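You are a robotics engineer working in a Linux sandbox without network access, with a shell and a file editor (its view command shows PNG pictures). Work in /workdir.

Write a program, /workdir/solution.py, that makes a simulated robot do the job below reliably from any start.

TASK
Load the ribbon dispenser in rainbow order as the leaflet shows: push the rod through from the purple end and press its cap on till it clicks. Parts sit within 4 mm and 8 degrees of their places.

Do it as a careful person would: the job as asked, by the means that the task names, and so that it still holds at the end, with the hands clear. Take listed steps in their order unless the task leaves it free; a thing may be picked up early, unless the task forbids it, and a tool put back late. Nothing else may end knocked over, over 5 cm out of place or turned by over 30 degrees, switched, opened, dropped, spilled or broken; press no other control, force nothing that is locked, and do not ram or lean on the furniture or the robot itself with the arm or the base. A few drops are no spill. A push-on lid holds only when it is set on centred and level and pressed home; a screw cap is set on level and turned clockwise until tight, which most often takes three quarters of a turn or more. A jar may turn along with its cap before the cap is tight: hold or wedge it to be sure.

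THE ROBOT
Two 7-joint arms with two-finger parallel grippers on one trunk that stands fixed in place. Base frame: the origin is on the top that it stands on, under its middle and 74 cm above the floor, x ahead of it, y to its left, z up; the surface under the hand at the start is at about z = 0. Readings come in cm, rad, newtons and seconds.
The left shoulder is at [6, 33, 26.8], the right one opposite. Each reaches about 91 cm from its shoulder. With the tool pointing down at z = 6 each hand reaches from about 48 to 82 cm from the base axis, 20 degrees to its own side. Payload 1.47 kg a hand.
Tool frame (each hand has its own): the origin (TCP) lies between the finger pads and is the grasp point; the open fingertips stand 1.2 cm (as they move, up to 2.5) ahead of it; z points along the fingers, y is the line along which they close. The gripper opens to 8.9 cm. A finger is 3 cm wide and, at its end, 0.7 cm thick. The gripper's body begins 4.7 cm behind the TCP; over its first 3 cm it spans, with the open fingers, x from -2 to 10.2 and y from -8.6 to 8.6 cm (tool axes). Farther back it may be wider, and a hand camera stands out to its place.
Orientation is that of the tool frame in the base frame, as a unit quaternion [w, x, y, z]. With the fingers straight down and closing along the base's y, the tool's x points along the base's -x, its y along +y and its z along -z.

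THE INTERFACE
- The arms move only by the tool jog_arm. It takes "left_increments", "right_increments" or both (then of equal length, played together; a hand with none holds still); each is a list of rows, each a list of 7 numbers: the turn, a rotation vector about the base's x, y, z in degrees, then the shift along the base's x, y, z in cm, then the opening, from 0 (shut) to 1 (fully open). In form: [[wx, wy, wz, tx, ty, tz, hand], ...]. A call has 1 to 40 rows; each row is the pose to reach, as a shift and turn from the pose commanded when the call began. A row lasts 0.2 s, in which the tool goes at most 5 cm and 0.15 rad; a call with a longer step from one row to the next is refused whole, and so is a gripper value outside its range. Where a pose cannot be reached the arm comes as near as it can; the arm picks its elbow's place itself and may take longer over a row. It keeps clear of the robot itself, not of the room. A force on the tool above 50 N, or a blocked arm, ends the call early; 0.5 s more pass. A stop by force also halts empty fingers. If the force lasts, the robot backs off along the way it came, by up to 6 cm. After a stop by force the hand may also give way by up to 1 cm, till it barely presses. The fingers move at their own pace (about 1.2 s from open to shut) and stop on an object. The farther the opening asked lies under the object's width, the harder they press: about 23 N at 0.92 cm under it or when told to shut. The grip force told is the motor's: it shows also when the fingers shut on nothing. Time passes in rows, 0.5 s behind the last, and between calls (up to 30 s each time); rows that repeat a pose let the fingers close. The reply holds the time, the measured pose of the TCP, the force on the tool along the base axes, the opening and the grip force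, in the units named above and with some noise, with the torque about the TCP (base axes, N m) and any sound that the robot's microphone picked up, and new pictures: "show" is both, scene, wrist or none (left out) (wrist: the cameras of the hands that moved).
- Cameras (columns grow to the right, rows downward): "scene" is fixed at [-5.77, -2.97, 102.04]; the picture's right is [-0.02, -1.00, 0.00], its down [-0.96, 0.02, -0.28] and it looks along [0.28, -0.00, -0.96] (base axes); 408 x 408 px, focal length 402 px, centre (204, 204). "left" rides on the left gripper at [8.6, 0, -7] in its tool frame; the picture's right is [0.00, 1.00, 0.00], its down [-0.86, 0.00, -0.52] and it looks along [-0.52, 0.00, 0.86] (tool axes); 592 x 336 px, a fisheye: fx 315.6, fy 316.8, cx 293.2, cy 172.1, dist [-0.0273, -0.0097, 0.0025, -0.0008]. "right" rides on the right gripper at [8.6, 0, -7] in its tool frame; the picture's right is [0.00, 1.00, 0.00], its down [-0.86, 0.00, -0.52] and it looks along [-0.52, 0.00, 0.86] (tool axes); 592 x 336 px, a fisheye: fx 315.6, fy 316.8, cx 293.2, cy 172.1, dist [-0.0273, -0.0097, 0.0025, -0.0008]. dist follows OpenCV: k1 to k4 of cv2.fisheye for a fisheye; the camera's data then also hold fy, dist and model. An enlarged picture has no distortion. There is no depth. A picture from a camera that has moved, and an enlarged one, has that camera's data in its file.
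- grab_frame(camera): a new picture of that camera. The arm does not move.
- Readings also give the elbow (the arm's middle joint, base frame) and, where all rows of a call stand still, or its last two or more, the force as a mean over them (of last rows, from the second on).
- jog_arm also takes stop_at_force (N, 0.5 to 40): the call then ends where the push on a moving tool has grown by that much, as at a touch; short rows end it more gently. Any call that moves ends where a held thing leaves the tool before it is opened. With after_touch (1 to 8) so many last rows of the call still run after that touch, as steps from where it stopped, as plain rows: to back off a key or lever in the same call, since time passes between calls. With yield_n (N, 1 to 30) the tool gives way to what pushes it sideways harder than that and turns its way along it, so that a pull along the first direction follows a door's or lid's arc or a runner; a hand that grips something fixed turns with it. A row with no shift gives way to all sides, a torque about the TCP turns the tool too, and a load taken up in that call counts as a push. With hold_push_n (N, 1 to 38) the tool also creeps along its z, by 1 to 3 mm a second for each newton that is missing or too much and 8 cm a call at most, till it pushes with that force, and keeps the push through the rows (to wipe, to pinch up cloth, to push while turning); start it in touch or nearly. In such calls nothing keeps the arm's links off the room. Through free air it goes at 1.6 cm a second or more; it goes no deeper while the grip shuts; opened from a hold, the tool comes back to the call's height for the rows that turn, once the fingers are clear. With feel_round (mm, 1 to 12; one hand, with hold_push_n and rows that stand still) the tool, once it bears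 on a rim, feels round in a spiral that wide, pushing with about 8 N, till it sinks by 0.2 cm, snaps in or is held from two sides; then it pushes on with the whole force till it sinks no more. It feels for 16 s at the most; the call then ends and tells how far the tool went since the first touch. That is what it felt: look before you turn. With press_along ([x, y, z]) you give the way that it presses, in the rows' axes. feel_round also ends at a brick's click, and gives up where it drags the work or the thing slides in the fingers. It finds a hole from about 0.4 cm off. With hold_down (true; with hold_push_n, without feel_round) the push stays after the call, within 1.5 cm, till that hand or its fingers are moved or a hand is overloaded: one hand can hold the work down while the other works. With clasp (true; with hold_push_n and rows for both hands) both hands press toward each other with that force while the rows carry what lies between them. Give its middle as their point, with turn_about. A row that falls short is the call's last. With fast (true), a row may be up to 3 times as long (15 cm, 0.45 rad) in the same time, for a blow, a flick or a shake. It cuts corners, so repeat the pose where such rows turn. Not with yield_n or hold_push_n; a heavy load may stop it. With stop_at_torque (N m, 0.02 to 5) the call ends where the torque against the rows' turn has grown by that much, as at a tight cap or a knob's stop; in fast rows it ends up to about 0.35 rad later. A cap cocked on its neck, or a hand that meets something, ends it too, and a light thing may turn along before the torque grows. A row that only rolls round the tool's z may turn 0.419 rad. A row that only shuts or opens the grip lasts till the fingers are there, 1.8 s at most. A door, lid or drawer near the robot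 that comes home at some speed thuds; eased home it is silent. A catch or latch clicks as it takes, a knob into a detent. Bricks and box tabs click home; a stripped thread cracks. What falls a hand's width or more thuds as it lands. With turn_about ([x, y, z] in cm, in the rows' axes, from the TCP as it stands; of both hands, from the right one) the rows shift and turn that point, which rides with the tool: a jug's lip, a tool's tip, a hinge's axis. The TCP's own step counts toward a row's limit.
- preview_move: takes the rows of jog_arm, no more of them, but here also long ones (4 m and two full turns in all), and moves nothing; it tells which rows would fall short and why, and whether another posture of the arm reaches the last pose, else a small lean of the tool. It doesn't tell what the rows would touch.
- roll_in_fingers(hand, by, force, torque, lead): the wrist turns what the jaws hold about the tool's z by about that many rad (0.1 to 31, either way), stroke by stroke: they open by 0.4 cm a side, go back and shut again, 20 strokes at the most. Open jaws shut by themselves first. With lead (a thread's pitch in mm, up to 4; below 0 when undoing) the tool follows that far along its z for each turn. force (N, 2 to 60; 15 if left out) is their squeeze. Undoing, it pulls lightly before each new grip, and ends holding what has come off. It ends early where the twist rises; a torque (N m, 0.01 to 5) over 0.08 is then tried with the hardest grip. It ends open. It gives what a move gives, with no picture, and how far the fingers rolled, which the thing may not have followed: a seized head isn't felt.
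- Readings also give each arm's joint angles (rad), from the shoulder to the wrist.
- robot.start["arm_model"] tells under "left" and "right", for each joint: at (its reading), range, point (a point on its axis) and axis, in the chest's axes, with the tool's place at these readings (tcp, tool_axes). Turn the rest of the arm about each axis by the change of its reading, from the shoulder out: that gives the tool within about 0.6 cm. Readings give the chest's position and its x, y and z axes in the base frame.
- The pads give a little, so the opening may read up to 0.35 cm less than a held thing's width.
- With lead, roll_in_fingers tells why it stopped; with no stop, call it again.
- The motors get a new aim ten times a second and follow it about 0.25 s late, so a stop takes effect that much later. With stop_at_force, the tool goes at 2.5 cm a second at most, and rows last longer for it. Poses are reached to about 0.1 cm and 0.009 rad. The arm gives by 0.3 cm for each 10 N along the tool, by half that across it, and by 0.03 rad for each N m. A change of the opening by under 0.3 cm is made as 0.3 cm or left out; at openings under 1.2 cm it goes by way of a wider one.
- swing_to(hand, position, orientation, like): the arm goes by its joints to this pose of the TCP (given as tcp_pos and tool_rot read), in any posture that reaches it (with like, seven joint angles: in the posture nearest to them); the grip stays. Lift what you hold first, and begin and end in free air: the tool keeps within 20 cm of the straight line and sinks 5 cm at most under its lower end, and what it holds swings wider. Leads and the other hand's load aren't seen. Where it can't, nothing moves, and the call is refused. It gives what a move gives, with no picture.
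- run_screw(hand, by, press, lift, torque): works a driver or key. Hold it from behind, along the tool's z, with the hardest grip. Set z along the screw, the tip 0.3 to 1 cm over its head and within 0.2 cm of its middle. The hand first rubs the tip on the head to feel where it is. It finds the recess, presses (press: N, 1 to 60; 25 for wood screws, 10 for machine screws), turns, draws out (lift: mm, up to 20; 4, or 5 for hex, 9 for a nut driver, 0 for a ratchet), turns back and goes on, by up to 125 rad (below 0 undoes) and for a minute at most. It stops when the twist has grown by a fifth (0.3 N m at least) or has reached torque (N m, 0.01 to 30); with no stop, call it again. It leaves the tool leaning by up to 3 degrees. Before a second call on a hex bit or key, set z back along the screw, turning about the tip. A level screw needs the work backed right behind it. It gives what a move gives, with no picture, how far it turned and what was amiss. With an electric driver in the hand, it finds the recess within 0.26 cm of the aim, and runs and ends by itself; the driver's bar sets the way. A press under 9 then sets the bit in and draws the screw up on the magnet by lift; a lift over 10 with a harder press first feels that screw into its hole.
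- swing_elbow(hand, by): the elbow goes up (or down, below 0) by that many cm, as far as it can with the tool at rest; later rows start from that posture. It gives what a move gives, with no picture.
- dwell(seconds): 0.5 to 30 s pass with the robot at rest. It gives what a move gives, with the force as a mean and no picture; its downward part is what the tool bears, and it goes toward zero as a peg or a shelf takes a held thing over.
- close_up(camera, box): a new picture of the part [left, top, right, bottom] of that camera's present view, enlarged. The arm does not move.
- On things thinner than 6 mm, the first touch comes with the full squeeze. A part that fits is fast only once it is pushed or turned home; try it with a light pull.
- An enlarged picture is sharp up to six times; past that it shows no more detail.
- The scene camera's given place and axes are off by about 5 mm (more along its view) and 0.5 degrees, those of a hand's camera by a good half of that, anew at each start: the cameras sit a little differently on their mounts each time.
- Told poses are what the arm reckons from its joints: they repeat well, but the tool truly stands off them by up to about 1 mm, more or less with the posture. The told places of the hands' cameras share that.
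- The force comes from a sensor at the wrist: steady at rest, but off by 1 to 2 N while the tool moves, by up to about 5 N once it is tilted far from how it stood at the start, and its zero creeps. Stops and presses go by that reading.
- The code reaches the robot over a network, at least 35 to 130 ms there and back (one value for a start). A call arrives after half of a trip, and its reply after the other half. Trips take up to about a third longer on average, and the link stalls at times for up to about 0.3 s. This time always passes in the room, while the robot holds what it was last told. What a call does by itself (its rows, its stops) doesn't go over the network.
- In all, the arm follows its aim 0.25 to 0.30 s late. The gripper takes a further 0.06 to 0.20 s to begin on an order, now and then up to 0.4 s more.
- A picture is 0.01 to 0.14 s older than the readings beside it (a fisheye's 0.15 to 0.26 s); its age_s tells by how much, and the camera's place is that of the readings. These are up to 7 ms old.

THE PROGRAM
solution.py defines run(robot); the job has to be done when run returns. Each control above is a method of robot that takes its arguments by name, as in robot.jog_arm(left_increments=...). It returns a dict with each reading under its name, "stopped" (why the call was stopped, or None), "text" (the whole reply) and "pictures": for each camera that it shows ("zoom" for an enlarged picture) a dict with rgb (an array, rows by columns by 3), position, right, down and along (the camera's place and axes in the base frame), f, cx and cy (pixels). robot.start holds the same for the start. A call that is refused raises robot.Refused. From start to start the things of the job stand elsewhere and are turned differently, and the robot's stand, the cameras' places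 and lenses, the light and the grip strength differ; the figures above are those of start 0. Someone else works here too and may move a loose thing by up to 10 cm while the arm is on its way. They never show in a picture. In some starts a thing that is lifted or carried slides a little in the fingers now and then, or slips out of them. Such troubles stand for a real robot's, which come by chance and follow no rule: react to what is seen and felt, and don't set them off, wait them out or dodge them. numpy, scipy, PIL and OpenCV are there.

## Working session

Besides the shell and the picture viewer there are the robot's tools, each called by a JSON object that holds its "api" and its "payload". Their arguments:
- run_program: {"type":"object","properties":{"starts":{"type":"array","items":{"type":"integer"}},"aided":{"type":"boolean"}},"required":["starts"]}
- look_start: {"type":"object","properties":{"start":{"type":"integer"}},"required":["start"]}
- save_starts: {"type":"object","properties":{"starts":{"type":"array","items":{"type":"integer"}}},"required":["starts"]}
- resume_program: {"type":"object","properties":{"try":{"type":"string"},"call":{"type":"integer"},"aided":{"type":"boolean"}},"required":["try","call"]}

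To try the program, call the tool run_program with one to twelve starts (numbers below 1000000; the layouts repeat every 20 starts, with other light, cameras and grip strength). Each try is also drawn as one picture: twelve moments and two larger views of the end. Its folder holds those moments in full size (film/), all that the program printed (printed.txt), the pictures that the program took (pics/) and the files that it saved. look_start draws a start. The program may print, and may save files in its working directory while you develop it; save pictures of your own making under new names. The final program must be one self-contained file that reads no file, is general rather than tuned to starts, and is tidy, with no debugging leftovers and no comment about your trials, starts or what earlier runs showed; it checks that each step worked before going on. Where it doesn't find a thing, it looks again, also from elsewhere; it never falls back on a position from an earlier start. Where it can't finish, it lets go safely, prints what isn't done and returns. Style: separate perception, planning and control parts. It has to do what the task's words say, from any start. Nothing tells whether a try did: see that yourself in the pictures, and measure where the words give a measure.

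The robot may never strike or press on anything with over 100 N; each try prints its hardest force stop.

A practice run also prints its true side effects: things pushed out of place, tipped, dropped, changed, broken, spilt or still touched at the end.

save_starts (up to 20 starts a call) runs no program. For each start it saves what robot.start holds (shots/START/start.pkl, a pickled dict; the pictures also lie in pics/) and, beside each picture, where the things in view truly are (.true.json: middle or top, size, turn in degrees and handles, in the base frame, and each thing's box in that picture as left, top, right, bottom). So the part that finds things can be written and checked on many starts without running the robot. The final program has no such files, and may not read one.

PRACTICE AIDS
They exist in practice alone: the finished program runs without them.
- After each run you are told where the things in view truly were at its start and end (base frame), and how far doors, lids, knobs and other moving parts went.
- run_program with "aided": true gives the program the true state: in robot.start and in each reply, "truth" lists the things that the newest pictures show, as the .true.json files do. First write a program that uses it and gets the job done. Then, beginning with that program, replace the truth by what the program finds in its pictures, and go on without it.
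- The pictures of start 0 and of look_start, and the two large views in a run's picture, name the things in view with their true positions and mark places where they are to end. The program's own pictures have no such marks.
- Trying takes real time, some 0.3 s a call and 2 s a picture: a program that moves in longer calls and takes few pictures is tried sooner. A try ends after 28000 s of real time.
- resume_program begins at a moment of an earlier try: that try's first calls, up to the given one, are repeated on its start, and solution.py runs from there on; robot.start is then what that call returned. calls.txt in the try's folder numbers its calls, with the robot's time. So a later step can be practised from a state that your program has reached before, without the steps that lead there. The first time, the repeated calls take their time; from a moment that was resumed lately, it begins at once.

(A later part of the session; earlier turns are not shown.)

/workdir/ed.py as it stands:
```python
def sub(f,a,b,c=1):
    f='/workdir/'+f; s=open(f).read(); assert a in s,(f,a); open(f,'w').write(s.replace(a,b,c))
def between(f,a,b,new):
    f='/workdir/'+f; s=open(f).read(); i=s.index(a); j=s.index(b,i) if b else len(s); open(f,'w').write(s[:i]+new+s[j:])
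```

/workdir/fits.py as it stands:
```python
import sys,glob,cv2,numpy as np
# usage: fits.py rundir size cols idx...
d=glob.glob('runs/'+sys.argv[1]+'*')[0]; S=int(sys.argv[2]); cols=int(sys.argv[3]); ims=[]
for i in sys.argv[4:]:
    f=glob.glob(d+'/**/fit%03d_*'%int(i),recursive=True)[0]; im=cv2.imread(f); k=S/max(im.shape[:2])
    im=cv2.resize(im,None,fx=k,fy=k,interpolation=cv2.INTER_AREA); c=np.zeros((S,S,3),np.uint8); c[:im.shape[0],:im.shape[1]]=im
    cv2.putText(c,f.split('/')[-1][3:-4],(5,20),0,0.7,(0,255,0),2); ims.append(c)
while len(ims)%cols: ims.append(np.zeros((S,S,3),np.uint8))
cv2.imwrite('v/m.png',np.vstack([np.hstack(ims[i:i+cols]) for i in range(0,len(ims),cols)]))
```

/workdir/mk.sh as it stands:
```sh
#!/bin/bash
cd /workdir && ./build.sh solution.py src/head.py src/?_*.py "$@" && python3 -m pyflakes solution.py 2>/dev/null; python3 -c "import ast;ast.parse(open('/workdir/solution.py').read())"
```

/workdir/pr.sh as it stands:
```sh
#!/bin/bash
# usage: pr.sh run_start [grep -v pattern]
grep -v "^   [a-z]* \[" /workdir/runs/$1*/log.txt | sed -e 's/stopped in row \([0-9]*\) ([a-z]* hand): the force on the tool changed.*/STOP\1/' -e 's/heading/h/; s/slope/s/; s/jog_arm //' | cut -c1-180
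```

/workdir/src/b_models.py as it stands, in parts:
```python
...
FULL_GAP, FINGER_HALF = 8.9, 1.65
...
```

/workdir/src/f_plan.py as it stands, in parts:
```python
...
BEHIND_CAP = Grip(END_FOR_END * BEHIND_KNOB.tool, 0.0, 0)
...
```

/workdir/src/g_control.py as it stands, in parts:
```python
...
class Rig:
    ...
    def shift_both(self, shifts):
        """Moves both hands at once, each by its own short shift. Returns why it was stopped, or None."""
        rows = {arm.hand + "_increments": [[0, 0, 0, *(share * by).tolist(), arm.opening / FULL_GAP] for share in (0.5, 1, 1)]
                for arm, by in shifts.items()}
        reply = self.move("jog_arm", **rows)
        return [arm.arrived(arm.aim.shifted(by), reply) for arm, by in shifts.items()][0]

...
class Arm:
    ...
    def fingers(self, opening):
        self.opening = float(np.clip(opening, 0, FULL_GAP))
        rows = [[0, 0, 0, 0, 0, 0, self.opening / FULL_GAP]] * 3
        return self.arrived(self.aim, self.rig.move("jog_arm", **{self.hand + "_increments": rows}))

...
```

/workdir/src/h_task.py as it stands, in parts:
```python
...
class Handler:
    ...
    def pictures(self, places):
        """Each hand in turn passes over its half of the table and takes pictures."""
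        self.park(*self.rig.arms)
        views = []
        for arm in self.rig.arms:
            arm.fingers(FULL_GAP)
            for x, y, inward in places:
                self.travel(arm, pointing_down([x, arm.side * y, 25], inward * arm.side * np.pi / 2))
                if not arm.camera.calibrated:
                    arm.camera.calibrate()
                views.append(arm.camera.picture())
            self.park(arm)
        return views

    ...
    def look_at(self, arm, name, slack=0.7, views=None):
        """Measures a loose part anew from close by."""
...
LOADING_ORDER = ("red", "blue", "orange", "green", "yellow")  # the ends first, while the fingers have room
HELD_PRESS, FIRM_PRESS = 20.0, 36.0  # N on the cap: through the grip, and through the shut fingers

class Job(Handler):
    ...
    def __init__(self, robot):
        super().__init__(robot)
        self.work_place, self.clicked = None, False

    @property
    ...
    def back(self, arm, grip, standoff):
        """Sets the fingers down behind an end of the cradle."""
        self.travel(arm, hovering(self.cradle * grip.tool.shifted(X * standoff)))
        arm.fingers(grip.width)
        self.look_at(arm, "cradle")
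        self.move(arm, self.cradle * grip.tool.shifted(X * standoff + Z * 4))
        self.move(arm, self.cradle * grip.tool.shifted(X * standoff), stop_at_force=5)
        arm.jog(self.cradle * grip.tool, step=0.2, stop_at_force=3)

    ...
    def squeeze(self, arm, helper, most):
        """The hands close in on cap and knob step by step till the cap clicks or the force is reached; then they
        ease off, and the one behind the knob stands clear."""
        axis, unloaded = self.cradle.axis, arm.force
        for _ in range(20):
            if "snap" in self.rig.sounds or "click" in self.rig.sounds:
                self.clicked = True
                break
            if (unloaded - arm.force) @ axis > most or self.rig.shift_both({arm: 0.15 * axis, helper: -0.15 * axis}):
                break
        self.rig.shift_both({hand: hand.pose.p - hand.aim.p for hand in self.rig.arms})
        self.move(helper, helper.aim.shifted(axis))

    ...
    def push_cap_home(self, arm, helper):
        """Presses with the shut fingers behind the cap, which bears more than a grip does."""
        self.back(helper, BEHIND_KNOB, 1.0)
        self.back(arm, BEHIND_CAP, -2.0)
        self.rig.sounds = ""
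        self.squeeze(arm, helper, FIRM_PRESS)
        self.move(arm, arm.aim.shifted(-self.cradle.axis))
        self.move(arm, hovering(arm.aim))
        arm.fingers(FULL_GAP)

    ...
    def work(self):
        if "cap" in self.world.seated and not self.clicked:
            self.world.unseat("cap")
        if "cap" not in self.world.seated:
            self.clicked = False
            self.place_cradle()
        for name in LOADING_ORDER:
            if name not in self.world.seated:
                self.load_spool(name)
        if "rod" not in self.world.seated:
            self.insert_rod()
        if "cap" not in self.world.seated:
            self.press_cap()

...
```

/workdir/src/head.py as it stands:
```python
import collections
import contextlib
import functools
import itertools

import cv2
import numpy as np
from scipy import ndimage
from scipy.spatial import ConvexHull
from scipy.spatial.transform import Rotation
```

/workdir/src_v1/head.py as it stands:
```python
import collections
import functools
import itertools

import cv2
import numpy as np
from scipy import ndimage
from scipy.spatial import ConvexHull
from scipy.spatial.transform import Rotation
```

{"api": "resume_program", "payload": {"try": "015_start3", "call": 335, "aided": true}}

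```text
start 3: the program ran to its end; ended at 732 s after 85 calls; force stops 0; side effects: none; picture: runs/018_start3/film.png
truly, at the start (base frame, cm): dispenser cradle middle [36.7, -25.4, 2.9], turned -141.0 degrees; red ribbon spool middle [33.6, 1.8, 4.2], turned -17.0 degrees; orange ribbon spool middle [38.1, 16.7, 4.2], turned -17.0 degrees; yellow ribbon spool middle [32.1, -3.2, 4.2], turned -17.0 degrees; green ribbon spool middle [36.6, 11.7, 4.2], turned -17.0 degrees; blue ribbon spool middle [35.1, 6.8, 4.2], turned -17.0 degrees; wooden rod middle [14.6, -0.6, 2.0], turned 93.0 degrees; purple end cap middle [24.4, 13.3, 1.2], turned 102.0 degrees; spool rest middle [35.1, 6.8, 1.8], turned -107.0 degrees; leaflet middle [60.4, 2.1, 13.3], turned -95.0 degrees; letter a block middle [43.5, -43.8, 1.4], turned -87.0 degrees; thumb nut middle [29.0, -43.5, 0.6], turned 0.0 degrees; letter o block middle [43.9, -49.0, 1.4], turned -94.0 degrees; rod rest middle [14.6, -1.0, 1.1], turned -87.0 degrees; letter k block middle [43.5, -54.2, 1.4], turned -90.0 degrees
truly, at the end (base frame, cm): dispenser cradle middle [38.1, -20.2, 2.9], turned 74.0 degrees; red ribbon spool middle [36.6, -25.3, 4.2], turned -17.0 degrees; orange ribbon spool middle [37.3, -22.8, 4.2], turned -17.0 degrees; yellow ribbon spool middle [38.1, -20.2, 4.2], turned -16.0 degrees; green ribbon spool middle [38.8, -17.7, 4.2], turned -16.0 degrees; blue ribbon spool middle [39.4, -15.3, 4.2], turned -15.0 degrees; wooden rod middle [38.3, -19.5, 4.1], turned -15.0 degrees; purple end cap middle [35.7, -28.4, 4.1], turned -16.0 degrees; letter a block middle [43.5, -43.8, 1.4], turned -87.0 degrees; letter o block middle [43.9, -49.0, 1.4], turned -94.0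 degrees; letter k block middle [43.5, -54.2, 1.4], turned -90.0 degrees; thumb nut middle [29.0, -43.5, 0.6], turned 0.0 degrees; leaflet middle [60.9, -62.0, 13.3], turned -90.0 degrees; stamp mount middle [33.5, -62.0, 2.0], turned -90.0 degrees; spool rest middle [35.0, 6.8, 1.8], turned -107.0 degrees; leaflet middle [60.4, 2.1, 13.3], turned -95.0 degrees
#85 The dispenser is loaded.
```

```bash
cd /workdir; ./pr.sh 018_start3 | tail -28
```

```text
#34 cpu28 approach cap right c0.0 -> [35.05 -31.58 4.11] h 74.6 s -0.0
  fit000 #38 cap [24.51 13.20 1.15] h 102.4 s -0.2 moved [-0.01 -0.09  0.16] sup [0.55] err [-0.12 -0.08 -0.05] -179.6 end -1 0.51
  fit001 #38 cap [24.49 13.28 1.19] h -77.6 s -0.0 moved [-0.09 -0.    0.04] sup [0.71] err [ 0.04  0.08 -0.01] 0.4 end 1 0.51
#38 cpu29 approach cap right c0.0 -> [35.05 -31.58 4.11] h 74.6 s -0.0
  fit002 #42 cap [24.24 13.31 1.16] h -77.6 s -0.2 moved [-0.08 -0.23 -0.03] sup [0.81] err [-0.04 -0.15 -0.04] 0.4 end -1 0.85
  fit003 #44 cap [24.28 13.31 1.19] h -77.5 s -0.2 moved [0.01 0.04 0.03] sup [0.85] err [-0.03 -0.12 -0.01] 0.5 end -1 0.85
   #46 t673 right p[24.12 13.96  2.96] f[-0.2  0.6  0.5] gap 3.96  
  fit004 #50 cap [24.12 13.19 10.76] h -78.0 s -0.2 moved [ 0.06 -0.18 -0.01] sup [0.61] err [ 0.09 -0.1  -0.04] 93.0 end -1 0.86
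  fit005 #56 cradle [38.13 -20.28 -0.06] h 74.9 s 0.0 moved [ 0.16  0.03 -0.06] sup [0.88] err [ 0.02 -0.02 -0.06] -0.1
   #58 t694 left p[41.36 -8.16  5.66] f[-0.3  0.1  0.5] gap 0.00  
   #59 t696 left p[41.15 -9.23  5.67] f[-0.4  0.2  0.4] gap 0.00  
  fit006 #60 cradle [38.07 -20.43 -0.01] h 74.8 s -0.3 moved [-0.16  0.02 -0.01] sup [0.82] err [-0.12 -0.   -0.01] -0.2
   #62 t701 right p[ 34.63 -32.2    6.03] f[-0.3  0.4  0.6] gap 2.39  
  fit007 #63 cap [34.84 -31.56 4.26] h 74.9 s -0.5 moved [-0.05  0.14 -0.  ] sup [0.87] err [-0.05 -0.05 -0.04] -161.1 end -1 0.88
   #65 t707 right p[ 35.64 -29.36   6.  ] f[-0.4  0.3  0.3] gap 2.39  
   #66 both [41.17 -9.18  5.67] f[0.4 2.6 0.8] [ 35.59 -29.27   5.97] f[-1.2 -2.6  0.8]  
   #67 both [41.19 -9.2   5.67] f[0.1 5.9 2.1] [ 35.55 -29.26   5.94] f[-3.1 -7.5  2.2]  
   #68 both [41.22 -9.19  5.68] f[0.2 7.6 2.3] [ 35.52 -29.2    5.93] f[ -2.8 -10.7   1.1]  
   #69 both [41.23 -9.19  5.68] f[0.6 9.8 3.4] [ 35.5  -29.18   5.93] f[ -3.4 -13.8   1.7]  
   #70 both [41.24 -9.19  5.68] f[ 1.1 11.   3.3] [ 35.48 -29.15   5.93] f[ -4.3 -16.    2.1]  
   #71 both [41.24 -9.22  5.66] f[ 0.2 13.7  4.6] [ 35.5  -29.09   5.92] f[ -5.  -18.7   3. ] {'heard': 'snap'} 
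   #72 both [41.23 -9.19  5.67] f[-0.7  1.   0.5] [ 35.53 -29.13   5.88] f[ 0.1 -0.6  0.1]  
#73 cpu32 let_go right
  fit008 #78 cradle [38.07 -20.34 -0.01] h 74.3 s 0.0 moved [ 0.09  0.03 -0.01] sup [0.81] err [-0.15 -0.   -0.01] 0.3
  fit009 #79 cap [35.75 -28.52 4.10] h 74.2 s -0.2 moved [ 0.05  0.01 -0.09] sup [0.85] err [-0.11 -0.08 -0.  ] -89.8 end -1 0.95
  fit010 #80 cradle [38.11 -20.14 0.05] h 74.4 s 0.2 moved [0.21 0.01 0.05] sup [0.8] err [0.05 0.01 0.05] 0.4
  fit011 #81 rod [40.44 -11.80 4.14] h -105.6 s 0.2 moved [-0.13  0.   -0.14] sup [0.92] err [-0.04 -0.    0.06] -90.6
The dispenser is loaded.
```

```bash
cd /workdir; python3 - <<'E'
from ed import *
sub('src/h_task.py','''        self.work_place, self.clicked = None, False
''','''        self.work_place = None

    @property
    def clicked(self):
        return "snap" in self.rig.sounds or "click" in self.rig.sounds
''')
sub('src/h_task.py','''            if "snap" in self.rig.sounds or "click" in self.rig.sounds:
                self.clicked = True
                break
            if (unloaded - arm.force) @ axis > most or self.rig.shift_both({arm: 0.15 * axis, helper: -0.15 * axis}):
                break
''','''            if (self.clicked or (unloaded - arm.force) @ axis > most
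                    or self.rig.shift_both({arm: 0.15 * axis, helper: -0.15 * axis})):
                break
''')
sub('src/h_task.py','''        self.back(arm, BEHIND_CAP, -2.0)
        self.rig.sounds = ""
''','''        self.back(arm, BEHIND_CAP, -2.0)
''')
sub('src/h_task.py','''            self.clicked = False
''','''            self.rig.sounds = ""
''')
sub('src/h_task.py','20.0, 36.0','23.0, 36.0')
E
echo "HELD_PRESS=4" > /tmp/x.py; ./mk.sh t_debug.py /tmp/x.py;  python3 fits.py 018_start3 400 4 8 9 10 11
```

```text
(no output)
```

View /workdir/v/m.png

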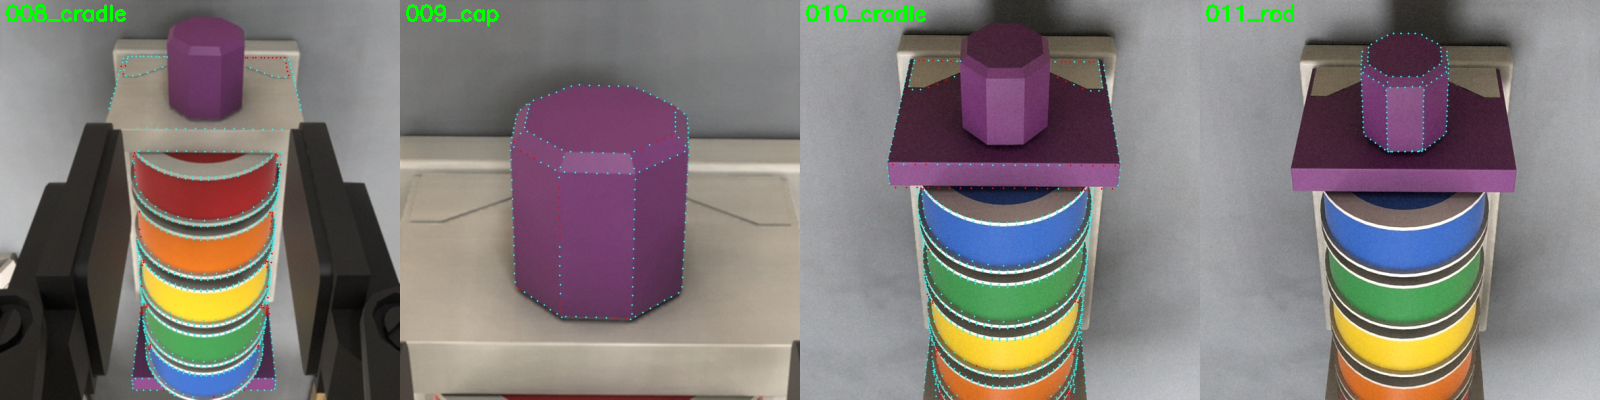

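{"api": "resume_program", "payload": {"try": "015_start3", "call": 335}}

```text
start 3: the program ran to its end; ended at 926 s after 168 calls; force stops 0; side effects: none; picture: runs/019_start3/film.png
truly, at the start (base frame, cm): dispenser cradle middle [36.7, -25.4, 2.9], turned -141.0 degrees; red ribbon spool middle [33.6, 1.8, 4.2], turned -17.0 degrees; orange ribbon spool middle [38.1, 16.7, 4.2], turned -17.0 degrees; yellow ribbon spool middle [32.1, -3.2, 4.2], turned -17.0 degrees; green ribbon spool middle [36.6, 11.7, 4.2], turned -17.0 degrees; blue ribbon spool middle [35.1, 6.8, 4.2], turned -17.0 degrees; wooden rod middle [14.6, -0.6, 2.0], turned 93.0 degrees; purple end cap middle [24.4, 13.3, 1.2], turned 102.0 degrees; spool rest middle [35.1, 6.8, 1.8], turned -107.0 degrees; leaflet middle [60.4, 2.1, 13.3], turned -95.0 degrees; letter a block middle [43.5, -43.8, 1.4], turned -87.0 degrees; thumb nut middle [29.0, -43.5, 0.6], turned 0.0 degrees; letter o block middle [43.9, -49.0, 1.4], turned -94.0 degrees; rod rest middle [14.6, -1.0, 1.1], turned -87.0 degrees; letter k block middle [43.5, -54.2, 1.4], turned -90.0 degrees
truly, at the end (base frame, cm): dispenser cradle middle [38.1, -20.3, 2.9], turned 75.0 degrees; red ribbon spool middle [36.7, -25.4, 4.2], turned -15.0 degrees; orange ribbon spool middle [37.4, -22.9, 4.2], turned -15.0 degrees; yellow ribbon spool middle [38.1, -20.3, 4.2], turned -15.0 degrees; green ribbon spool middle [38.7, -17.8, 4.2], turned -15.0 degrees; blue ribbon spool middle [39.4, -15.4, 4.2], turned -15.0 degrees; wooden rod middle [38.3, -19.6, 4.1], turned 174.0 degrees; purple end cap middle [35.8, -28.7, 4.1], turned 165.0 degrees; letter a block middle [43.5, -43.8, 1.4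], turned -87.0 degrees; letter o block middle [43.9, -49.0, 1.4], turned -94.0 degrees; letter k block middle [43.5, -54.2, 1.4], turned -90.0 degrees; thumb nut middle [29.0, -43.5, 0.6], turned 0.0 degrees; leaflet middle [60.9, -62.0, 13.3], turned -90.0 degrees; stamp mount middle [33.5, -62.0, 2.0], turned -90.0 degrees; spool rest middle [35.0, 6.8, 1.8], turned -107.0 degrees; leaflet middle [60.4, 2.1, 13.3], turned -95.0 degrees
#83 Trouble: the cradle is not as expected.
#123 Trouble: the cradle is not as expected.
#163 Trouble: the cradle is not as expected.
#168 Not done: cap
```

```bash
cd /workdir; ./pr.sh 019_start3 | tail -30
```

```text
  fit006 #60 cradle [38.03 -20.43 -0.04] h 74.7 s -0.2 moved [-0.13  0.02 -0.04] sup [0.83]
   #62 t701 right p[ 34.68 -32.1    6.01] f[-0.2  0.3  0.5] gap 2.39  
  fit007 #63 cap [34.83 -31.53 4.33] h 74.7 s 3.5 moved [-0.03  0.15  0.05] sup [0.84] end -1 0.91
   #65 t708 right p[ 35.63 -29.15   5.89] f[-0.5 -0.7  0.4] gap 2.39  
   #66 both [41.11 -9.25  5.64] f[0.1 4.5 1.4] [ 35.64 -29.17   5.86] f[-1.5 -3.   0.6]  
   #67 both [41.12 -9.2   5.64] f[0.8 5.5 1.7] [ 35.62 -29.08   5.83] f[-2.2 -6.2  1. ]  
   #68 both [41.09 -9.19  5.64] f[0.2 1.9 0.4] [ 35.61 -29.11   5.83] f[-0.8 -1.2  0.6]  
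#69 cpu35 let_go right
  fit008 #76 cradle [38.03 -20.29 -0.06] h 74.5 s 0.0 moved [ 0.14  0.03 -0.06] sup [0.73]
   #78 t725 left p[41.31 -8.22  5.66] f[-0.3 -0.1  0.1] gap 0.00  
   #79 t726 left p[41.1  -9.22  5.66] f[-0.4  0.  -0.1] gap 0.00  
  fit009 #83 cradle [37.84 -20.40 -0.10] h 76.3 s 0.0 moved [-0.16  0.16 -0.1 ] sup [nan]
Trouble: the cradle is not as expected.
#112 cpu43 survey 6
  seated ('red', 'orange', 'yellow', 'green', 'blue', 'rod', 'cap') missing []
#112 cpu73 press_cap 
  fit010 #116 cradle [38.06 -20.31 -0.07] h 74.7 s -0.0 moved [ 0.11  0.06 -0.07] sup [0.73]
   #118 t815 left p[41.32 -8.2   5.64] f[0.  0.4 0.3] gap 0.00  
   #119 t817 left p[41.1  -9.26  5.65] f[-0.3  0.4  0.2] gap 0.00  
  fit011 #123 cradle [37.89 -20.39 -0.10] h 76.0 s 0.0 moved [-0.12  0.14 -0.1 ] sup [nan]
Trouble: the cradle is not as expected.
#152 cpu81 survey 6
  seated ('red', 'orange', 'yellow', 'green', 'blue', 'rod', 'cap') missing []
#152 cpu116 press_cap 
  fit012 #156 cradle [38.07 -20.28 -0.08] h 74.7 s -0.0 moved [ 0.15  0.06 -0.08] sup [0.77]
   #158 t908 left p[41.39 -8.17  5.64] f[-0.3  0.1  0.2] gap 0.00  
   #159 t910 left p[41.05 -9.2   5.65] f[-0.4  0.2  0.2] gap 0.00  
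  fit013 #163 cradle [37.78 -20.37 -0.08] h 77.1 s 0.0 moved [-0.16  0.26 -0.08] sup [nan]
Trouble: the cradle is not as expected.
Not done: cap
```

```bash
cd /workdir; python3 - <<'E'
from ed import *
sub('src/h_task.py','''        arm.fingers(grip.width)
        self.look_at(arm, "cradle")
''','''        arm.fingers(FULL_GAP)
        self.look_at(arm, "cradle")
        arm.fingers(grip.width)
''')
E
./mk.sh t_debug.py /tmp/x.py
```

```text
(no output)
```

{"api": "resume_program", "payload": {"try": "015_start3", "call": 335}}

```text
start 3: the program ran to its end; ended at 779 s after 108 calls; force stops 0; side effects: none; picture: runs/020_start3/film.png
truly, at the start (base frame, cm): dispenser cradle middle [36.7, -25.4, 2.9], turned -141.0 degrees; red ribbon spool middle [33.6, 1.8, 4.2], turned -17.0 degrees; orange ribbon spool middle [38.1, 16.7, 4.2], turned -17.0 degrees; yellow ribbon spool middle [32.1, -3.2, 4.2], turned -17.0 degrees; green ribbon spool middle [36.6, 11.7, 4.2], turned -17.0 degrees; blue ribbon spool middle [35.1, 6.8, 4.2], turned -17.0 degrees; wooden rod middle [14.6, -0.6, 2.0], turned 93.0 degrees; purple end cap middle [24.4, 13.3, 1.2], turned 102.0 degrees; spool rest middle [35.1, 6.8, 1.8], turned -107.0 degrees; leaflet middle [60.4, 2.1, 13.3], turned -95.0 degrees; letter a block middle [43.5, -43.8, 1.4], turned -87.0 degrees; thumb nut middle [29.0, -43.5, 0.6], turned 0.0 degrees; letter o block middle [43.9, -49.0, 1.4], turned -94.0 degrees; rod rest middle [14.6, -1.0, 1.1], turned -87.0 degrees; letter k block middle [43.5, -54.2, 1.4], turned -90.0 degrees
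truly, at the end (base frame, cm): dispenser cradle middle [38.1, -20.3, 2.9], turned 75.0 degrees; red ribbon spool middle [36.7, -25.4, 4.2], turned -15.0 degrees; orange ribbon spool middle [37.4, -22.9, 4.2], turned -15.0 degrees; yellow ribbon spool middle [38.1, -20.3, 4.2], turned -15.0 degrees; green ribbon spool middle [38.8, -17.8, 4.2], turned -15.0 degrees; blue ribbon spool middle [39.4, -15.4, 4.2], turned -15.0 degrees; wooden rod middle [38.3, -19.6, 4.1], turned 162.0 degrees; purple end cap middle [35.8, -28.6, 4.1], turned -16.0 degrees; letter a block middle [43.5, -43.8, 1.4], turned -87.0 degrees; letter o block middle [43.9, -49.0, 1.4], turned -94.0 degrees; letter k block middle [43.5, -54.2, 1.4], turned -90.0 degrees; thumb nut middle [29.0, -43.5, 0.6], turned 0.0 degrees; leaflet middle [60.9, -62.0, 13.3], turned -90.0 degrees; stamp mount middle [33.5, -62.0, 2.0], turned -90.0 degrees; spool rest middle [35.0, 6.8, 1.8], turned -107.0 degrees; leaflet middle [60.4, 2.1, 13.3], turned -95.0 degrees
#108 The dispenser is loaded.
```

```bash
cd /workdir; ./pr.sh 020_start3 | tail -24; ./mk.sh t_debug.py
```

```text
  fit006 #61 cradle [38.08 -20.48 -0.01] h 74.8 s -0.3 moved [-0.2  -0.05 -0.01] sup [0.81]
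   #63 t709 right p[ 34.71 -32.16   6.05] f[-0.4  0.4  0.5] gap 2.39  
  fit007 #64 cap [34.93 -31.57 4.32] h 75.0 s 3.1 moved [0.03 0.11 0.07] sup [0.83] end -1 0.91
   #66 t715 right p[ 35.69 -29.25   5.99] f[-0.6  0.6  0.4] gap 2.39  
   #67 both [41.17 -9.19  5.77] f[0.1 2.6 0.8] [ 35.64 -29.14   5.95] f[-1.1 -2.1  0.6]  
   #68 both [41.16 -9.18  5.77] f[1.  4.9 1.4] [ 35.67 -29.13   5.91] f[-1.8 -4.5  0.8]  
   #69 both [41.16 -9.15  5.77] f[0.2 0.9 0.3] [ 35.67 -29.14   5.9 ] f[-0.5 -0.3  0.7]  
#70 cpu37 let_go right
  fit008 #77 cradle [38.07 -20.31 0.08] h 74.7 s -0.2 moved [0.16 0.06 0.08] sup [0.79]
   #80 t737 left p[41.34 -8.25  5.69] f[-0.3  0.2  0.1] gap 0.00  
   #81 t739 left p[41.12 -9.23  5.75] f[-0.3 -0.1  0.3] gap 0.00  
  fit009 #85 cradle [38.10 -20.41 -0.02] h 74.7 s 0.3 moved [-0.09 -0.05 -0.02] sup [0.82]
   #88 t750 right p[ 34.53 -33.43   5.65] f[-0.3  0.3  0.9] gap 0.00  
   #89 t753 right p[ 34.99 -31.5    5.61] f[-0.5  0.2  0.7] gap 0.00  
   #90 both [41.09 -9.23  5.74] f[0.2 1.7 0.3] [ 35.09 -31.38   5.68] f[-1.1 -1.6  0.7]  
   #91 both [41.12 -9.27  5.75] f[-0.2  4.7  1.5] [ 35.09 -31.4    5.67] f[-2.1 -3.7  1.1]  
   #92 both [41.13 -9.25  5.76] f[0.1 7.9 2.5] [ 35.03 -31.33   5.65] f[-2.8 -9.1  2. ]  
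   #93 both [41.13 -9.28  5.76] f[0.6 8.5 2.5] [ 35.05 -31.28   5.69] f[ -3.7 -11.3   3.6] {'heard': 'snap'} 
   #94 both [41.12 -9.26  5.75] f[0.3 0.9 0.2] [ 35.05 -31.3    5.69] f[-0.6 -0.8  0.4]  
  fit010 #101 cradle [38.12 -20.42 -0.05] h 74.6 s 0.2 moved [-0.   -0.02 -0.05] sup [0.82]
  fit011 #102 cap [35.85 -28.64 4.03] h 74.6 s -0.1 moved [ 0.03 -0.   -0.09] sup [0.82] end -1 0.96
  fit012 #103 cradle [38.08 -20.31 0.09] h 74.7 s -0.2 moved [0.09 0.06 0.09] sup [0.8]
  fit013 #104 rod [40.37 -11.95 4.17] h -105.4 s 0.1 moved [-0.11  0.   -0.09] sup [0.93]
The dispenser is loaded.
```

{"api": "run_program", "payload": {"starts": [0,2,4,7,8,9], "aided": true}}

```text
start 0: the program ran to its end; ended at 503 s after 304 calls; force stops 0; side effects: none; picture: runs/021_start0/film.png
truly, at the start (base frame, cm): dispenser cradle middle [12.1, -6.5, 2.9], turned 72.0 degrees; red ribbon spool middle [40.8, -21.3, 4.2], turned 33.0 degrees; orange ribbon spool middle [32.4, -8.1, 4.2], turned 33.0 degrees; yellow ribbon spool middle [43.7, -25.6, 4.2], turned 33.0 degrees; green ribbon spool middle [35.2, -12.5, 4.2], turned 33.0 degrees; blue ribbon spool middle [38.0, -16.9, 4.2], turned 33.0 degrees; wooden rod middle [22.8, -17.8, 2.0], turned 84.0 degrees; purple end cap middle [30.8, 6.4, 1.2], turned 89.0 degrees; leaflet middle [62.0, -5.7, 13.3], turned -92.0 degrees; spool rest middle [38.0, -16.9, 1.8], turned -57.0 degrees; letter a block middle [43.5, -48.8, 1.4], turned -87.0 degrees; rod rest middle [22.8, -18.1, 1.1], turned -96.0 degrees; thumb nut middle [29.0, -48.5, 0.6], turned 0.0 degrees; letter o block middle [43.9, -54.0, 1.4], turned -94.0 degrees; letter k block middle [43.5, -59.2, 1.4], turned -90.0 degrees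; stamp mount middle [33.5, -67.0, 2.0], turned -90.0 degrees
truly, at the end (base frame, cm): dispenser cradle middle [42.1, 9.7, 2.9], turned 90.0 degrees; red ribbon spool middle [42.1, 4.5, 4.2], turned 180.0 degrees; orange ribbon spool middle [42.1, 7.1, 4.2], turned -1.0 degrees; yellow ribbon spool middle [42.1, 9.7, 4.2], turned -1.0 degrees; green ribbon spool middle [42.1, 12.2, 4.2], turned -3.0 degrees; blue ribbon spool middle [42.1, 14.9, 4.2], turned -3.0 degrees; wooden rod middle [42.1, 10.4, 4.1], turned 179.0 degrees; purple end cap middle [42.1, 1.1, 4.1], turned 180.0 degrees; letter a block middle [43.5, -48.8, 1.4], turned -87.0 degrees; letter o block middle [43.9, -54.0, 1.4], turned -94.0 degrees; thumb nut middle [29.0, -48.5, 0.6], turned 0.0 degrees; letter k block middle [43.5, -59.2, 1.4], turned -90.0 degrees; spool rest middle [37.9, -16.9, 1.8], turned -57.0 degrees; leaflet middle [60.9, -67.0, 13.3], turned -90.0 degrees; rod rest middle [22.8, -18.1, 1.1], turned -96.0 degrees; stamp mount middle [33.5, -67.0, 2.0], turned -90.0 degrees
#225 Trouble: the cradle is not as expected.
#304 The dispenser is loaded.

start 2: the program ran to its end; ended at 551 s after 322 calls; force stops 0; side effects: none; picture: runs/021_start2/film.png
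truly, at the start (base frame, cm): dispenser cradle middle [34.2, 16.4, 2.9], turned -94.0 degrees; red ribbon spool middle [45.0, 10.6, 4.2], turned -4.0 degrees; orange ribbon spool middle [45.9, 26.2, 4.2], turned -4.0 degrees; yellow ribbon spool middle [44.6, 5.4, 4.2], turned -4.0 degrees; green ribbon spool middle [45.6, 21.0, 4.2], turned -4.0 degrees; blue ribbon spool middle [45.3, 15.8, 4.2], turned -4.0 degrees; wooden rod middle [16.8, 14.9, 2.0], turned 88.0 degrees; purple end cap middle [35.8, 29.8, 1.2], turned 71.0 degrees; leaflet middle [62.7, 10.6, 13.3], turned -90.0 degrees; spool rest middle [45.3, 15.8, 1.8], turned -94.0 degrees; rod rest middle [16.8, 14.5, 1.1], turned -92.0 degrees; letter a block middle [43.5, -28.8, 1.4], turned -87.0 degrees
truly, at the end (base frame, cm): dispenser cradle middle [30.0, 6.6, 2.9], turned -90.0 degrees; red ribbon spool middle [30.0, 11.9, 4.2], turned -1.0 degrees; orange ribbon spool middle [30.0, 9.3, 4.2], turned 178.0 degrees; yellow ribbon spool middle [30.0, 6.6, 4.2], turned 1.0 degrees; green ribbon spool middle [30.0, 4.1, 4.2], turned 0.0 degrees; blue ribbon spool middle [30.0, 1.5, 4.2], turned 180.0 degrees; wooden rod middle [30.0, 5.9, 4.1], turned -1.0 degrees; purple end cap middle [30.0, 15.2, 4.1], turned 0.0 degrees; leaflet middle [60.9, -47.0, 13.3], turned -90.0 degrees; letter k block middle [43.5, -39.2, 1.4], turned -90.0 degrees; letter o block middle [43.9, -34.0, 1.4], turned -94.0 degrees; letter a block middle [43.5, -28.8, 1.4], turned -87.0 degrees; stamp mount middle [33.5, -47.0, 2.0], turned -90.0 degrees; spool rest middle [45.4, 15.8, 1.8], turned -94.0 degrees; thumb nut middle [29.0, -28.5, 0.6], turned 0.0 degrees; metal frame middle [23.7, -47.0, 1.4], turned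 -90.0 degrees
#245 Trouble: the cradle is not as expected.
#322 The dispenser is loaded.

start 4: the program ran to its end; ended at 620 s after 360 calls; force stops 0; side effects: none; picture: runs/021_start4/film.png
truly, at the start (base frame, cm): dispenser cradle middle [34.3, 17.6, 2.9], turned -98.0 degrees; red ribbon spool middle [36.7, -10.7, 4.2], turned -3.0 degrees; orange ribbon spool middle [37.5, 4.9, 4.2], turned -3.0 degrees; yellow ribbon spool middle [36.5, -15.9, 4.2], turned -3.0 degrees; green ribbon spool middle [37.2, -0.3, 4.2], turned -3.0 degrees; blue ribbon spool middle [37.0, -5.5, 4.2], turned -3.0 degrees; wooden rod middle [23.8, -0.3, 2.0], turned 90.0 degrees; purple end cap middle [24.6, 21.3, 1.2], turned 91.0 degrees; spool rest middle [37.0, -5.5, 1.8], turned -93.0 degrees; leaflet middle [61.9, 8.1, 13.3], turned -90.0 degrees; rod rest middle [23.8, -0.6, 1.1], turned -90.0 degrees; letter a block middle [43.5, -38.8, 1.4], turned -87.0 degrees; thumb nut middle [29.0, -38.5, 0.6], turned 0.0 degrees; letter o block middle [43.9, -44.0, 1.4], turned -94.0 degrees
truly, at the end (base frame, cm): dispenser cradle middle [32.7, -28.5, 2.9], turned 136.0 degrees; red ribbon spool middle [36.4, -32.1, 4.2], turned 45.0 degrees; orange ribbon spool middle [34.5, -30.3, 4.2], turned 47.0 degrees; yellow ribbon spool middle [32.7, -28.5, 4.2], turned -38.0 degrees; green ribbon spool middle [30.8, -26.7, 4.2], turned 64.0 degrees; blue ribbon spool middle [29.0, -24.9, 4.2], turned 47.0 degrees; wooden rod middle [32.2, -28.0, 4.1], turned 47.0 degrees; purple end cap middle [38.8, -34.5, 4.1], turned 46.0 degrees; letter a block middle [43.5, -38.8, 1.4], turned -87.0 degrees; letter o block middle [43.9, -44.0, 1.4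], turned -94.0 degrees; letter k block middle [43.5, -49.2, 1.4], turned -90.0 degrees; leaflet middle [60.9, -57.0, 13.3], turned -90.0 degrees; thumb nut middle [29.0, -38.5, 0.6], turned 0.0 degrees; stamp mount middle [33.5, -57.0, 2.0], turned -90.0 degrees; leaflet middle [61.9, 8.1, 13.3], turned -90.0 degrees; metal frame middle [23.7, -57.0, 1.4], turned -90.0 degrees
#226 Trouble: the rod does not go through.
#360 The dispenser is loaded.

start 7: the program ran to its end; ended at 570 s after 314 calls; force stops 0; side effects: none; picture: runs/021_start7/film.png
truly, at the start (base frame, cm): dispenser cradle middle [38.0, -17.8, 2.9], turned -15.0 degrees; red ribbon spool middle [40.0, 8.0, 4.2], turned -15.0 degrees; orange ribbon spool middle [44.0, 23.1, 4.2], turned -15.0 degrees; yellow ribbon spool middle [38.6, 3.0, 4.2], turned -15.0 degrees; green ribbon spool middle [42.7, 18.1, 4.2], turned -15.0 degrees; blue ribbon spool middle [41.3, 13.0, 4.2], turned -15.0 degrees; wooden rod middle [24.7, 3.1, 2.0], turned 56.0 degrees; purple end cap middle [31.2, 15.5, 1.2], turned 83.0 degrees; spool rest middle [41.3, 13.0, 1.8], turned -105.0 degrees; letter a block middle [43.5, -38.8, 1.4], turned -87.0 degrees; thumb nut middle [29.0, -38.5, 0.6], turned 0.0 degrees; letter o block middle [43.9, -44.0, 1.4], turned -94.0 degrees; leaflet middle [62.4, 2.2, 13.3], turned -89.0 degrees; rod rest middle [24.5, 2.8, 1.1], turned -124.0 degrees; letter k block middle [43.5, -49.2, 1.4], turned -90.0 degrees
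truly, at the end (base frame, cm): dispenser cradle middle [24.0, 24.1, 2.9], turned 45.0 degrees; red ribbon spool middle [20.3, 20.4, 4.2], turned -45.0 degrees; orange ribbon spool middle [22.1, 22.2, 4.2], turned 134.0 degrees; yellow ribbon spool middle [24.0, 24.1, 4.2], turned -45.0 degrees; green ribbon spool middle [25.8, 25.9, 4.2], turned 18.0 degrees; blue ribbon spool middle [27.7, 27.8, 4.2], turned 145.0 degrees; wooden rod middle [24.6, 2.9, 2.0], turned 57.0 degrees; purple end cap middle [31.2, 15.5, 1.2], turned 83.0 degrees; letter a block middle [43.5, -38.8, 1.4], turned -87.0 degrees; letter o block middle [43.9, -44.0, 1.4], turned -94.0 degrees; letter k block middle [43.5, -49.2, 1.4], turned -90.0 degrees; leaflet middle [60.9, -57.0, 13.3], turned -90.0 degrees; thumb nut middle [29.0, -38.5, 0.6], turned 0.0 degrees; spool rest middle [41.1, 13.1, 1.8], turned -105.0 degrees; stamp mount middle [33.5, -57.0, 2.0], turned -90.0 degrees; metal frame middle [23.7, -57.0, 1.4], turned -90.0 degrees
#203 Trouble: swing_to was refused: it found no way there; nothing moved.
#252 Trouble: swing_to was refused: it found no way there; nothing moved.
#301 Trouble: swing_to was refused: it found no way there; nothing moved.
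#311 Not done: rod, cap

start 8: the program ran to its end; ended at 168 s after 80 calls; force stops 0; side effects: none; picture: runs/021_start8/film.png
truly, at the start (base frame, cm): dispenser cradle middle [33.3, 7.2, 2.9], turned -90.0 degrees; red ribbon spool middle [45.0, -5.9, 4.2], turned 2.0 degrees; orange ribbon spool middle [44.4, 9.7, 4.2], turned 2.0 degrees; yellow ribbon spool middle [45.2, -11.1, 4.2], turned 2.0 degrees; green ribbon spool middle [44.6, 4.5, 4.2], turned 2.0 degrees; blue ribbon spool middle [44.8, -0.7, 4.2], turned 2.0 degrees; wooden rod middle [32.6, -13.2, 2.0], turned 86.0 degrees; purple end cap middle [30.2, 24.2, 1.2], turned 101.0 degrees; rod rest middle [32.5, -13.6, 1.1], turned -94.0 degrees; spool rest middle [44.8, -0.7, 1.8], turned -88.0 degrees; leaflet middle [60.8, 3.4, 13.3], turned -89.0 degrees; letter a block middle [43.5, -38.8, 1.4], turned -87.0 degrees; thumb nut middle [29.0, -38.5, 0.6], turned 0.0 degrees; letter o block middle [43.9, -44.0, 1.4], turned -94.0 degrees
truly, at the end (base frame, cm): dispenser cradle middle [33.3, 7.2, 2.9], turned -90.0 degrees; red ribbon spool middle [45.0, -5.9, 4.2], turned 2.0 degrees; orange ribbon spool middle [44.4, 9.7, 4.2], turned 2.0 degrees; yellow ribbon spool middle [45.2, -11.1, 4.2], turned 2.0 degrees; green ribbon spool middle [44.6, 4.5, 4.2], turned 2.0 degrees; blue ribbon spool middle [44.8, -0.7, 4.2], turned 2.0 degrees; wooden rod middle [32.6, -13.2, 2.0], turned 86.0 degrees; purple end cap middle [30.2, 24.2, 1.2], turned 101.0 degrees; letter a block middle [43.5, -38.8, 1.4], turned -87.0 degrees; letter o block middle [43.9, -44.0, 1.4], turned -94.0 degrees; letter k block middle [43.5, -49.2, 1.4], turned -90.0 degrees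; leaflet middle [60.9, -57.0, 13.3], turned -90.0 degrees; thumb nut middle [29.0, -38.5, 0.6], turned 0.0 degrees; stamp mount middle [33.5, -57.0, 2.0], turned -90.0 degrees; metal frame middle [23.7, -57.0, 1.4], turned -90.0 degrees; rod rest middle [32.5, -13.6, 1.1], turned -94.0 degrees
#32 Trouble: no hand can take the red.
#56 Trouble: no hand can take the red.
#80 Trouble: no hand can take the red.
#80 Not done: red, orange, yellow, green, blue, rod, cap

start 9: the program ran to its end; ended at 524 s after 293 calls; force stops 0; side effects: none; picture: runs/021_start9/film.png
truly, at the start (base frame, cm): dispenser cradle middle [26.2, -17.7, 2.9], turned 122.0 degrees; red ribbon spool middle [26.9, 15.2, 4.2], turned -4.0 degrees; orange ribbon spool middle [28.0, 30.8, 4.2], turned -4.0 degrees; yellow ribbon spool middle [26.5, 10.0, 4.2], turned -4.0 degrees; green ribbon spool middle [27.6, 25.6, 4.2], turned -4.0 degrees; blue ribbon spool middle [27.2, 20.4, 4.2], turned -4.0 degrees; wooden rod middle [16.4, 5.0, 2.0], turned 84.0 degrees; purple end cap middle [13.8, 24.8, 1.2], turned 73.0 degrees; leaflet middle [51.2, 11.8, 13.3], turned -85.0 degrees; spool rest middle [27.2, 20.4, 1.8], turned -94.0 degrees; letter a block middle [33.5, -33.8, 1.4], turned -87.0 degrees; letter o block middle [33.9, -39.0, 1.4], turned -94.0 degrees; rod rest middle [16.4, 4.7, 1.1], turned -96.0 degrees; thumb nut middle [19.0, -33.5, 0.6], turned 0.0 degrees; letter k block middle [33.5, -44.2, 1.4], turned -90.0 degrees
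truly, at the end (base frame, cm): dispenser cradle middle [29.9, -12.3, 2.9], turned 75.0 degrees; red ribbon spool middle [28.6, -17.3, 4.2], turned -15.0 degrees; orange ribbon spool middle [29.2, -14.8, 4.2], turned -15.0 degrees; yellow ribbon spool middle [29.9, -12.3, 4.2], turned -14.0 degrees; green ribbon spool middle [30.5, -9.8, 4.2], turned -17.0 degrees; blue ribbon spool middle [31.2, -7.2, 4.2], turned -9.0 degrees; wooden rod middle [30.0, -11.7, 4.1], turned 165.0 degrees; purple end cap middle [13.8, 24.8, 1.2], turned 73.0 degrees; leaflet middle [50.9, -52.0, 13.3], turned -90.0 degrees; letter o block middle [33.9, -39.0, 1.4], turned -94.0 degrees; letter a block middle [33.5, -33.8, 1.4], turned -87.0 degrees; letter k block middle [33.5, -44.2, 1.4], turned -90.0 degrees; leaflet middle [51.2, 11.8, 13.3], turned -85.0 degrees; spool rest middle [27.2, 20.4, 1.8], turned -94.0 degrees; stamp mount middle [23.5, -52.0, 2.0], turned -90.0 degrees; thumb nut middle [19.0, -33.5, 0.6], turned 0.0 degrees
#195 Trouble: the left hand did not get to its goal (stopped in row 6 (left hand): the held thing left the tool; the commanded pose is now the measured one).
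#265 Trouble: swing_to was refused: it found no way there; nothing moved.
#291 Trouble: swing_to was refused: it found no way there; nothing moved.
#291 Not done: cap
```

```bash
cd /workdir; ./pr.sh 021_start0 | grep -B8 -A3 Trouble; echo; ./pr.sh 021_start2 | grep -B6 -A1 Trouble; echo; ./pr.sh 021_start4 | grep -B16 -A12 Trouble
```

```text
  fit052 #210 cradle [42.15 10.05 -0.03] h 89.8 s 0.0 moved [ 0.05 -0.03 -0.03] sup [0.78 0.84] err [-0.05 -0.05 -0.03] -0.2
  fit054 #210 rod [42.22 35.83 4.20] h -90.4 s 0.1 moved [ 0.13 -0.02 -0.03] sup [0.88 0.88] err [0.12 0.06 0.01] 123.6
  fit056 #215 cradle [42.15 10.09 0.00] h 89.8 s -0.0 moved [0.04 0.   0.  ] sup [0.86] err [-0.   -0.05  0.  ] -0.2
   #218 t334 right p[42.03  0.44  5.02] f[0.3 0.  0.3] gap 3.04  
   #219 t335 right p[42.08  1.1   5.09] f[0.2 0.  0.1] gap 3.04  
   #220 t343 left p[42.19 19.08  5.81] f[-0.9  5.6  1. ] gap 2.40  
#221 cpu85 let_go left
  fit057 #225 cradle [42.13 9.83 -0.01] h 90.0 s -0.6 moved [-0.26  0.01 -0.01] sup [0.32] err [ 0.16 -0.03 -0.01] -0.0
Trouble: the cradle is not as expected.
#253 cpu92 survey 6
  seated ('red', 'orange', 'yellow', 'green', 'blue', 'rod') missing []
#253 cpu134 place_cradle 

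  fit059 #235 cradle [30.08 6.13 -0.05] h -89.8 s -0.0 moved [ 0.01 -0.02 -0.05] sup [0.8] err [-0.02  0.08 -0.05] 0.2
   #238 t384 left p[30.   15.66  5.11] f[0.4 0.  0.7] gap 3.00  
   #239 t386 left p[30.07 15.17  5.09] f[0.1 0.1 0.7] gap 3.00  
   #240 t394 right p[30.07 -2.64  6.  ] f[-0.8 -6.6  2. ] gap 2.41  
#241 cpu101 let_go right
  fit060 #245 cradle [30.05 6.39 -0.06] h -89.7 s -0.2 moved [-0.27 -0.04 -0.06] sup [0.18] err [ 0.22  0.05 -0.05] 0.3
Trouble: the cradle is not as expected.
#273 cpu107 survey 6

  fit046 #196 rod [23.70 -8.19 1.95] h 90.0 s -0.1 moved [ 0.06 -0.01 -0.04] sup [0.88] err [ 0.06  0.11 -0.06] 0.0
   #198 t330 left p[23.71 -8.85  3.7 ] f[-0.2 -0.7 -0.4] gap 4.03  
  fit047 #202 rod [23.61 -8.14 10.75] h 90.0 s -1.8 moved [ 0.06  0.09 -0.01] sup [0.66] err [ 0.1   0.09 -0.1 ] 10.0
  fit048 #205 rod [13.66 -9.76 10.79] h -45.0 s -0.2 moved [-0.   -0.08  0.03] sup [0.75] err [-0.03 -0.   -0.14] -106.0
  fit049 #208 cradle [32.18 -27.99 0.04] h 134.9 s 0.1 moved [-0.09 -0.15  0.04] sup [0.76] err [-0.05 -0.07  0.04] -0.1
   #210 t350 left p[13.35 -9.15  5.98] f[-0.3 -0.3 -0.5] gap 2.39  
  fit050 #216 cradle [32.19 -27.90 -0.03] h 134.9 s -0.0 moved [ 0.05 -0.07 -0.03] sup [0.62 0.68] err [ 0.   -0.13 -0.03] -0.1
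  fit052 #216 rod [14.00 -9.56 4.39] h -44.4 s -1.5 moved [-0.    0.16  0.11] sup [0.8  0.45] err [-0.06  0.32 -0.23] -109.4
  fit054 #216 rod [14.10 -9.58 4.42] h -45.8 s -1.3 moved [0.06 0.22 0.74] sup [0.43 0.72] err [ 0.01  0.19 -0.16] -110.8
  fit056 #216 rod [14.04 -9.65 4.46] h -43.9 s -2.6 moved [ 0.1   0.13 -0.42] sup [0.84 0.31] err [ 0.03  0.36 -0.31] -108.9
  fit058 #216 rod [14.03 -9.58 4.39] h -44.6 s -1.1 moved [0.63 0.16 0.12] sup [0.86 0.43] err [-0.03  0.29 -0.17] -109.6
  fit060 #216 rod [14.04 -9.63 4.44] h -44.1 s -2.3 moved [-0.53  0.14  0.14] sup [0.85 0.32] err [ 0.02  0.35 -0.28] -109.1
  fit062 #221 cradle [32.20 -27.84 0.00] h 135.0 s 0.2 moved [ 0.04 -0.05  0.  ] sup [0.81] err [ 0.04 -0.18  0.  ] -0.0
   #224 t370 right p[ 39.   -34.62   5.03] f[0.1 0.1 0.2] gap 2.96  
   #225 t371 right p[ 38.55 -34.2    5.03] f[ 0.2 -0.2  0.1] gap 2.96  
   #226 t373 left p[ 14.67 -10.61   5.47] f[-0.1  0.3 -0.7] gap 2.39 STOP6
Trouble: the rod does not go through.
#226 cpu91 draw_out left
   #227 t375 left p[13.2  -9.08  5.4 ] f[-0.5 -0.7 -0.5] gap 2.39  
#230 cpu91 put_back left
#230 cpu91 lay_down left 
  fit063 #234 rod [23.81 -8.21 10.83] h 89.3 s 3.6 moved [-0.03 -0.13 -0.11] sup [0.77] err [ 0.01  0.09 -0.17] 177.3
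   #235 t390 left p[23.72 -8.79  4.44] f[-0.4 -0.1 -0.3] gap 2.39  
   #236 t393 left p[23.74 -8.86  3.64] f[ 0.  -0.8  0.1] gap 2.39 STOP10
#236 cpu92 let_go left
  fit064 #239 rod [23.66 -8.27 1.98] h 90.1 s -0.1 moved [-0.08  0.04  0.03] sup [0.84] err [-0.02  0.16 -0.04] -1.9
#265 cpu97 survey 6
  seated ('red', 'orange', 'yellow', 'green', 'blue') missing []
#265 cpu122 place_cradle 
```

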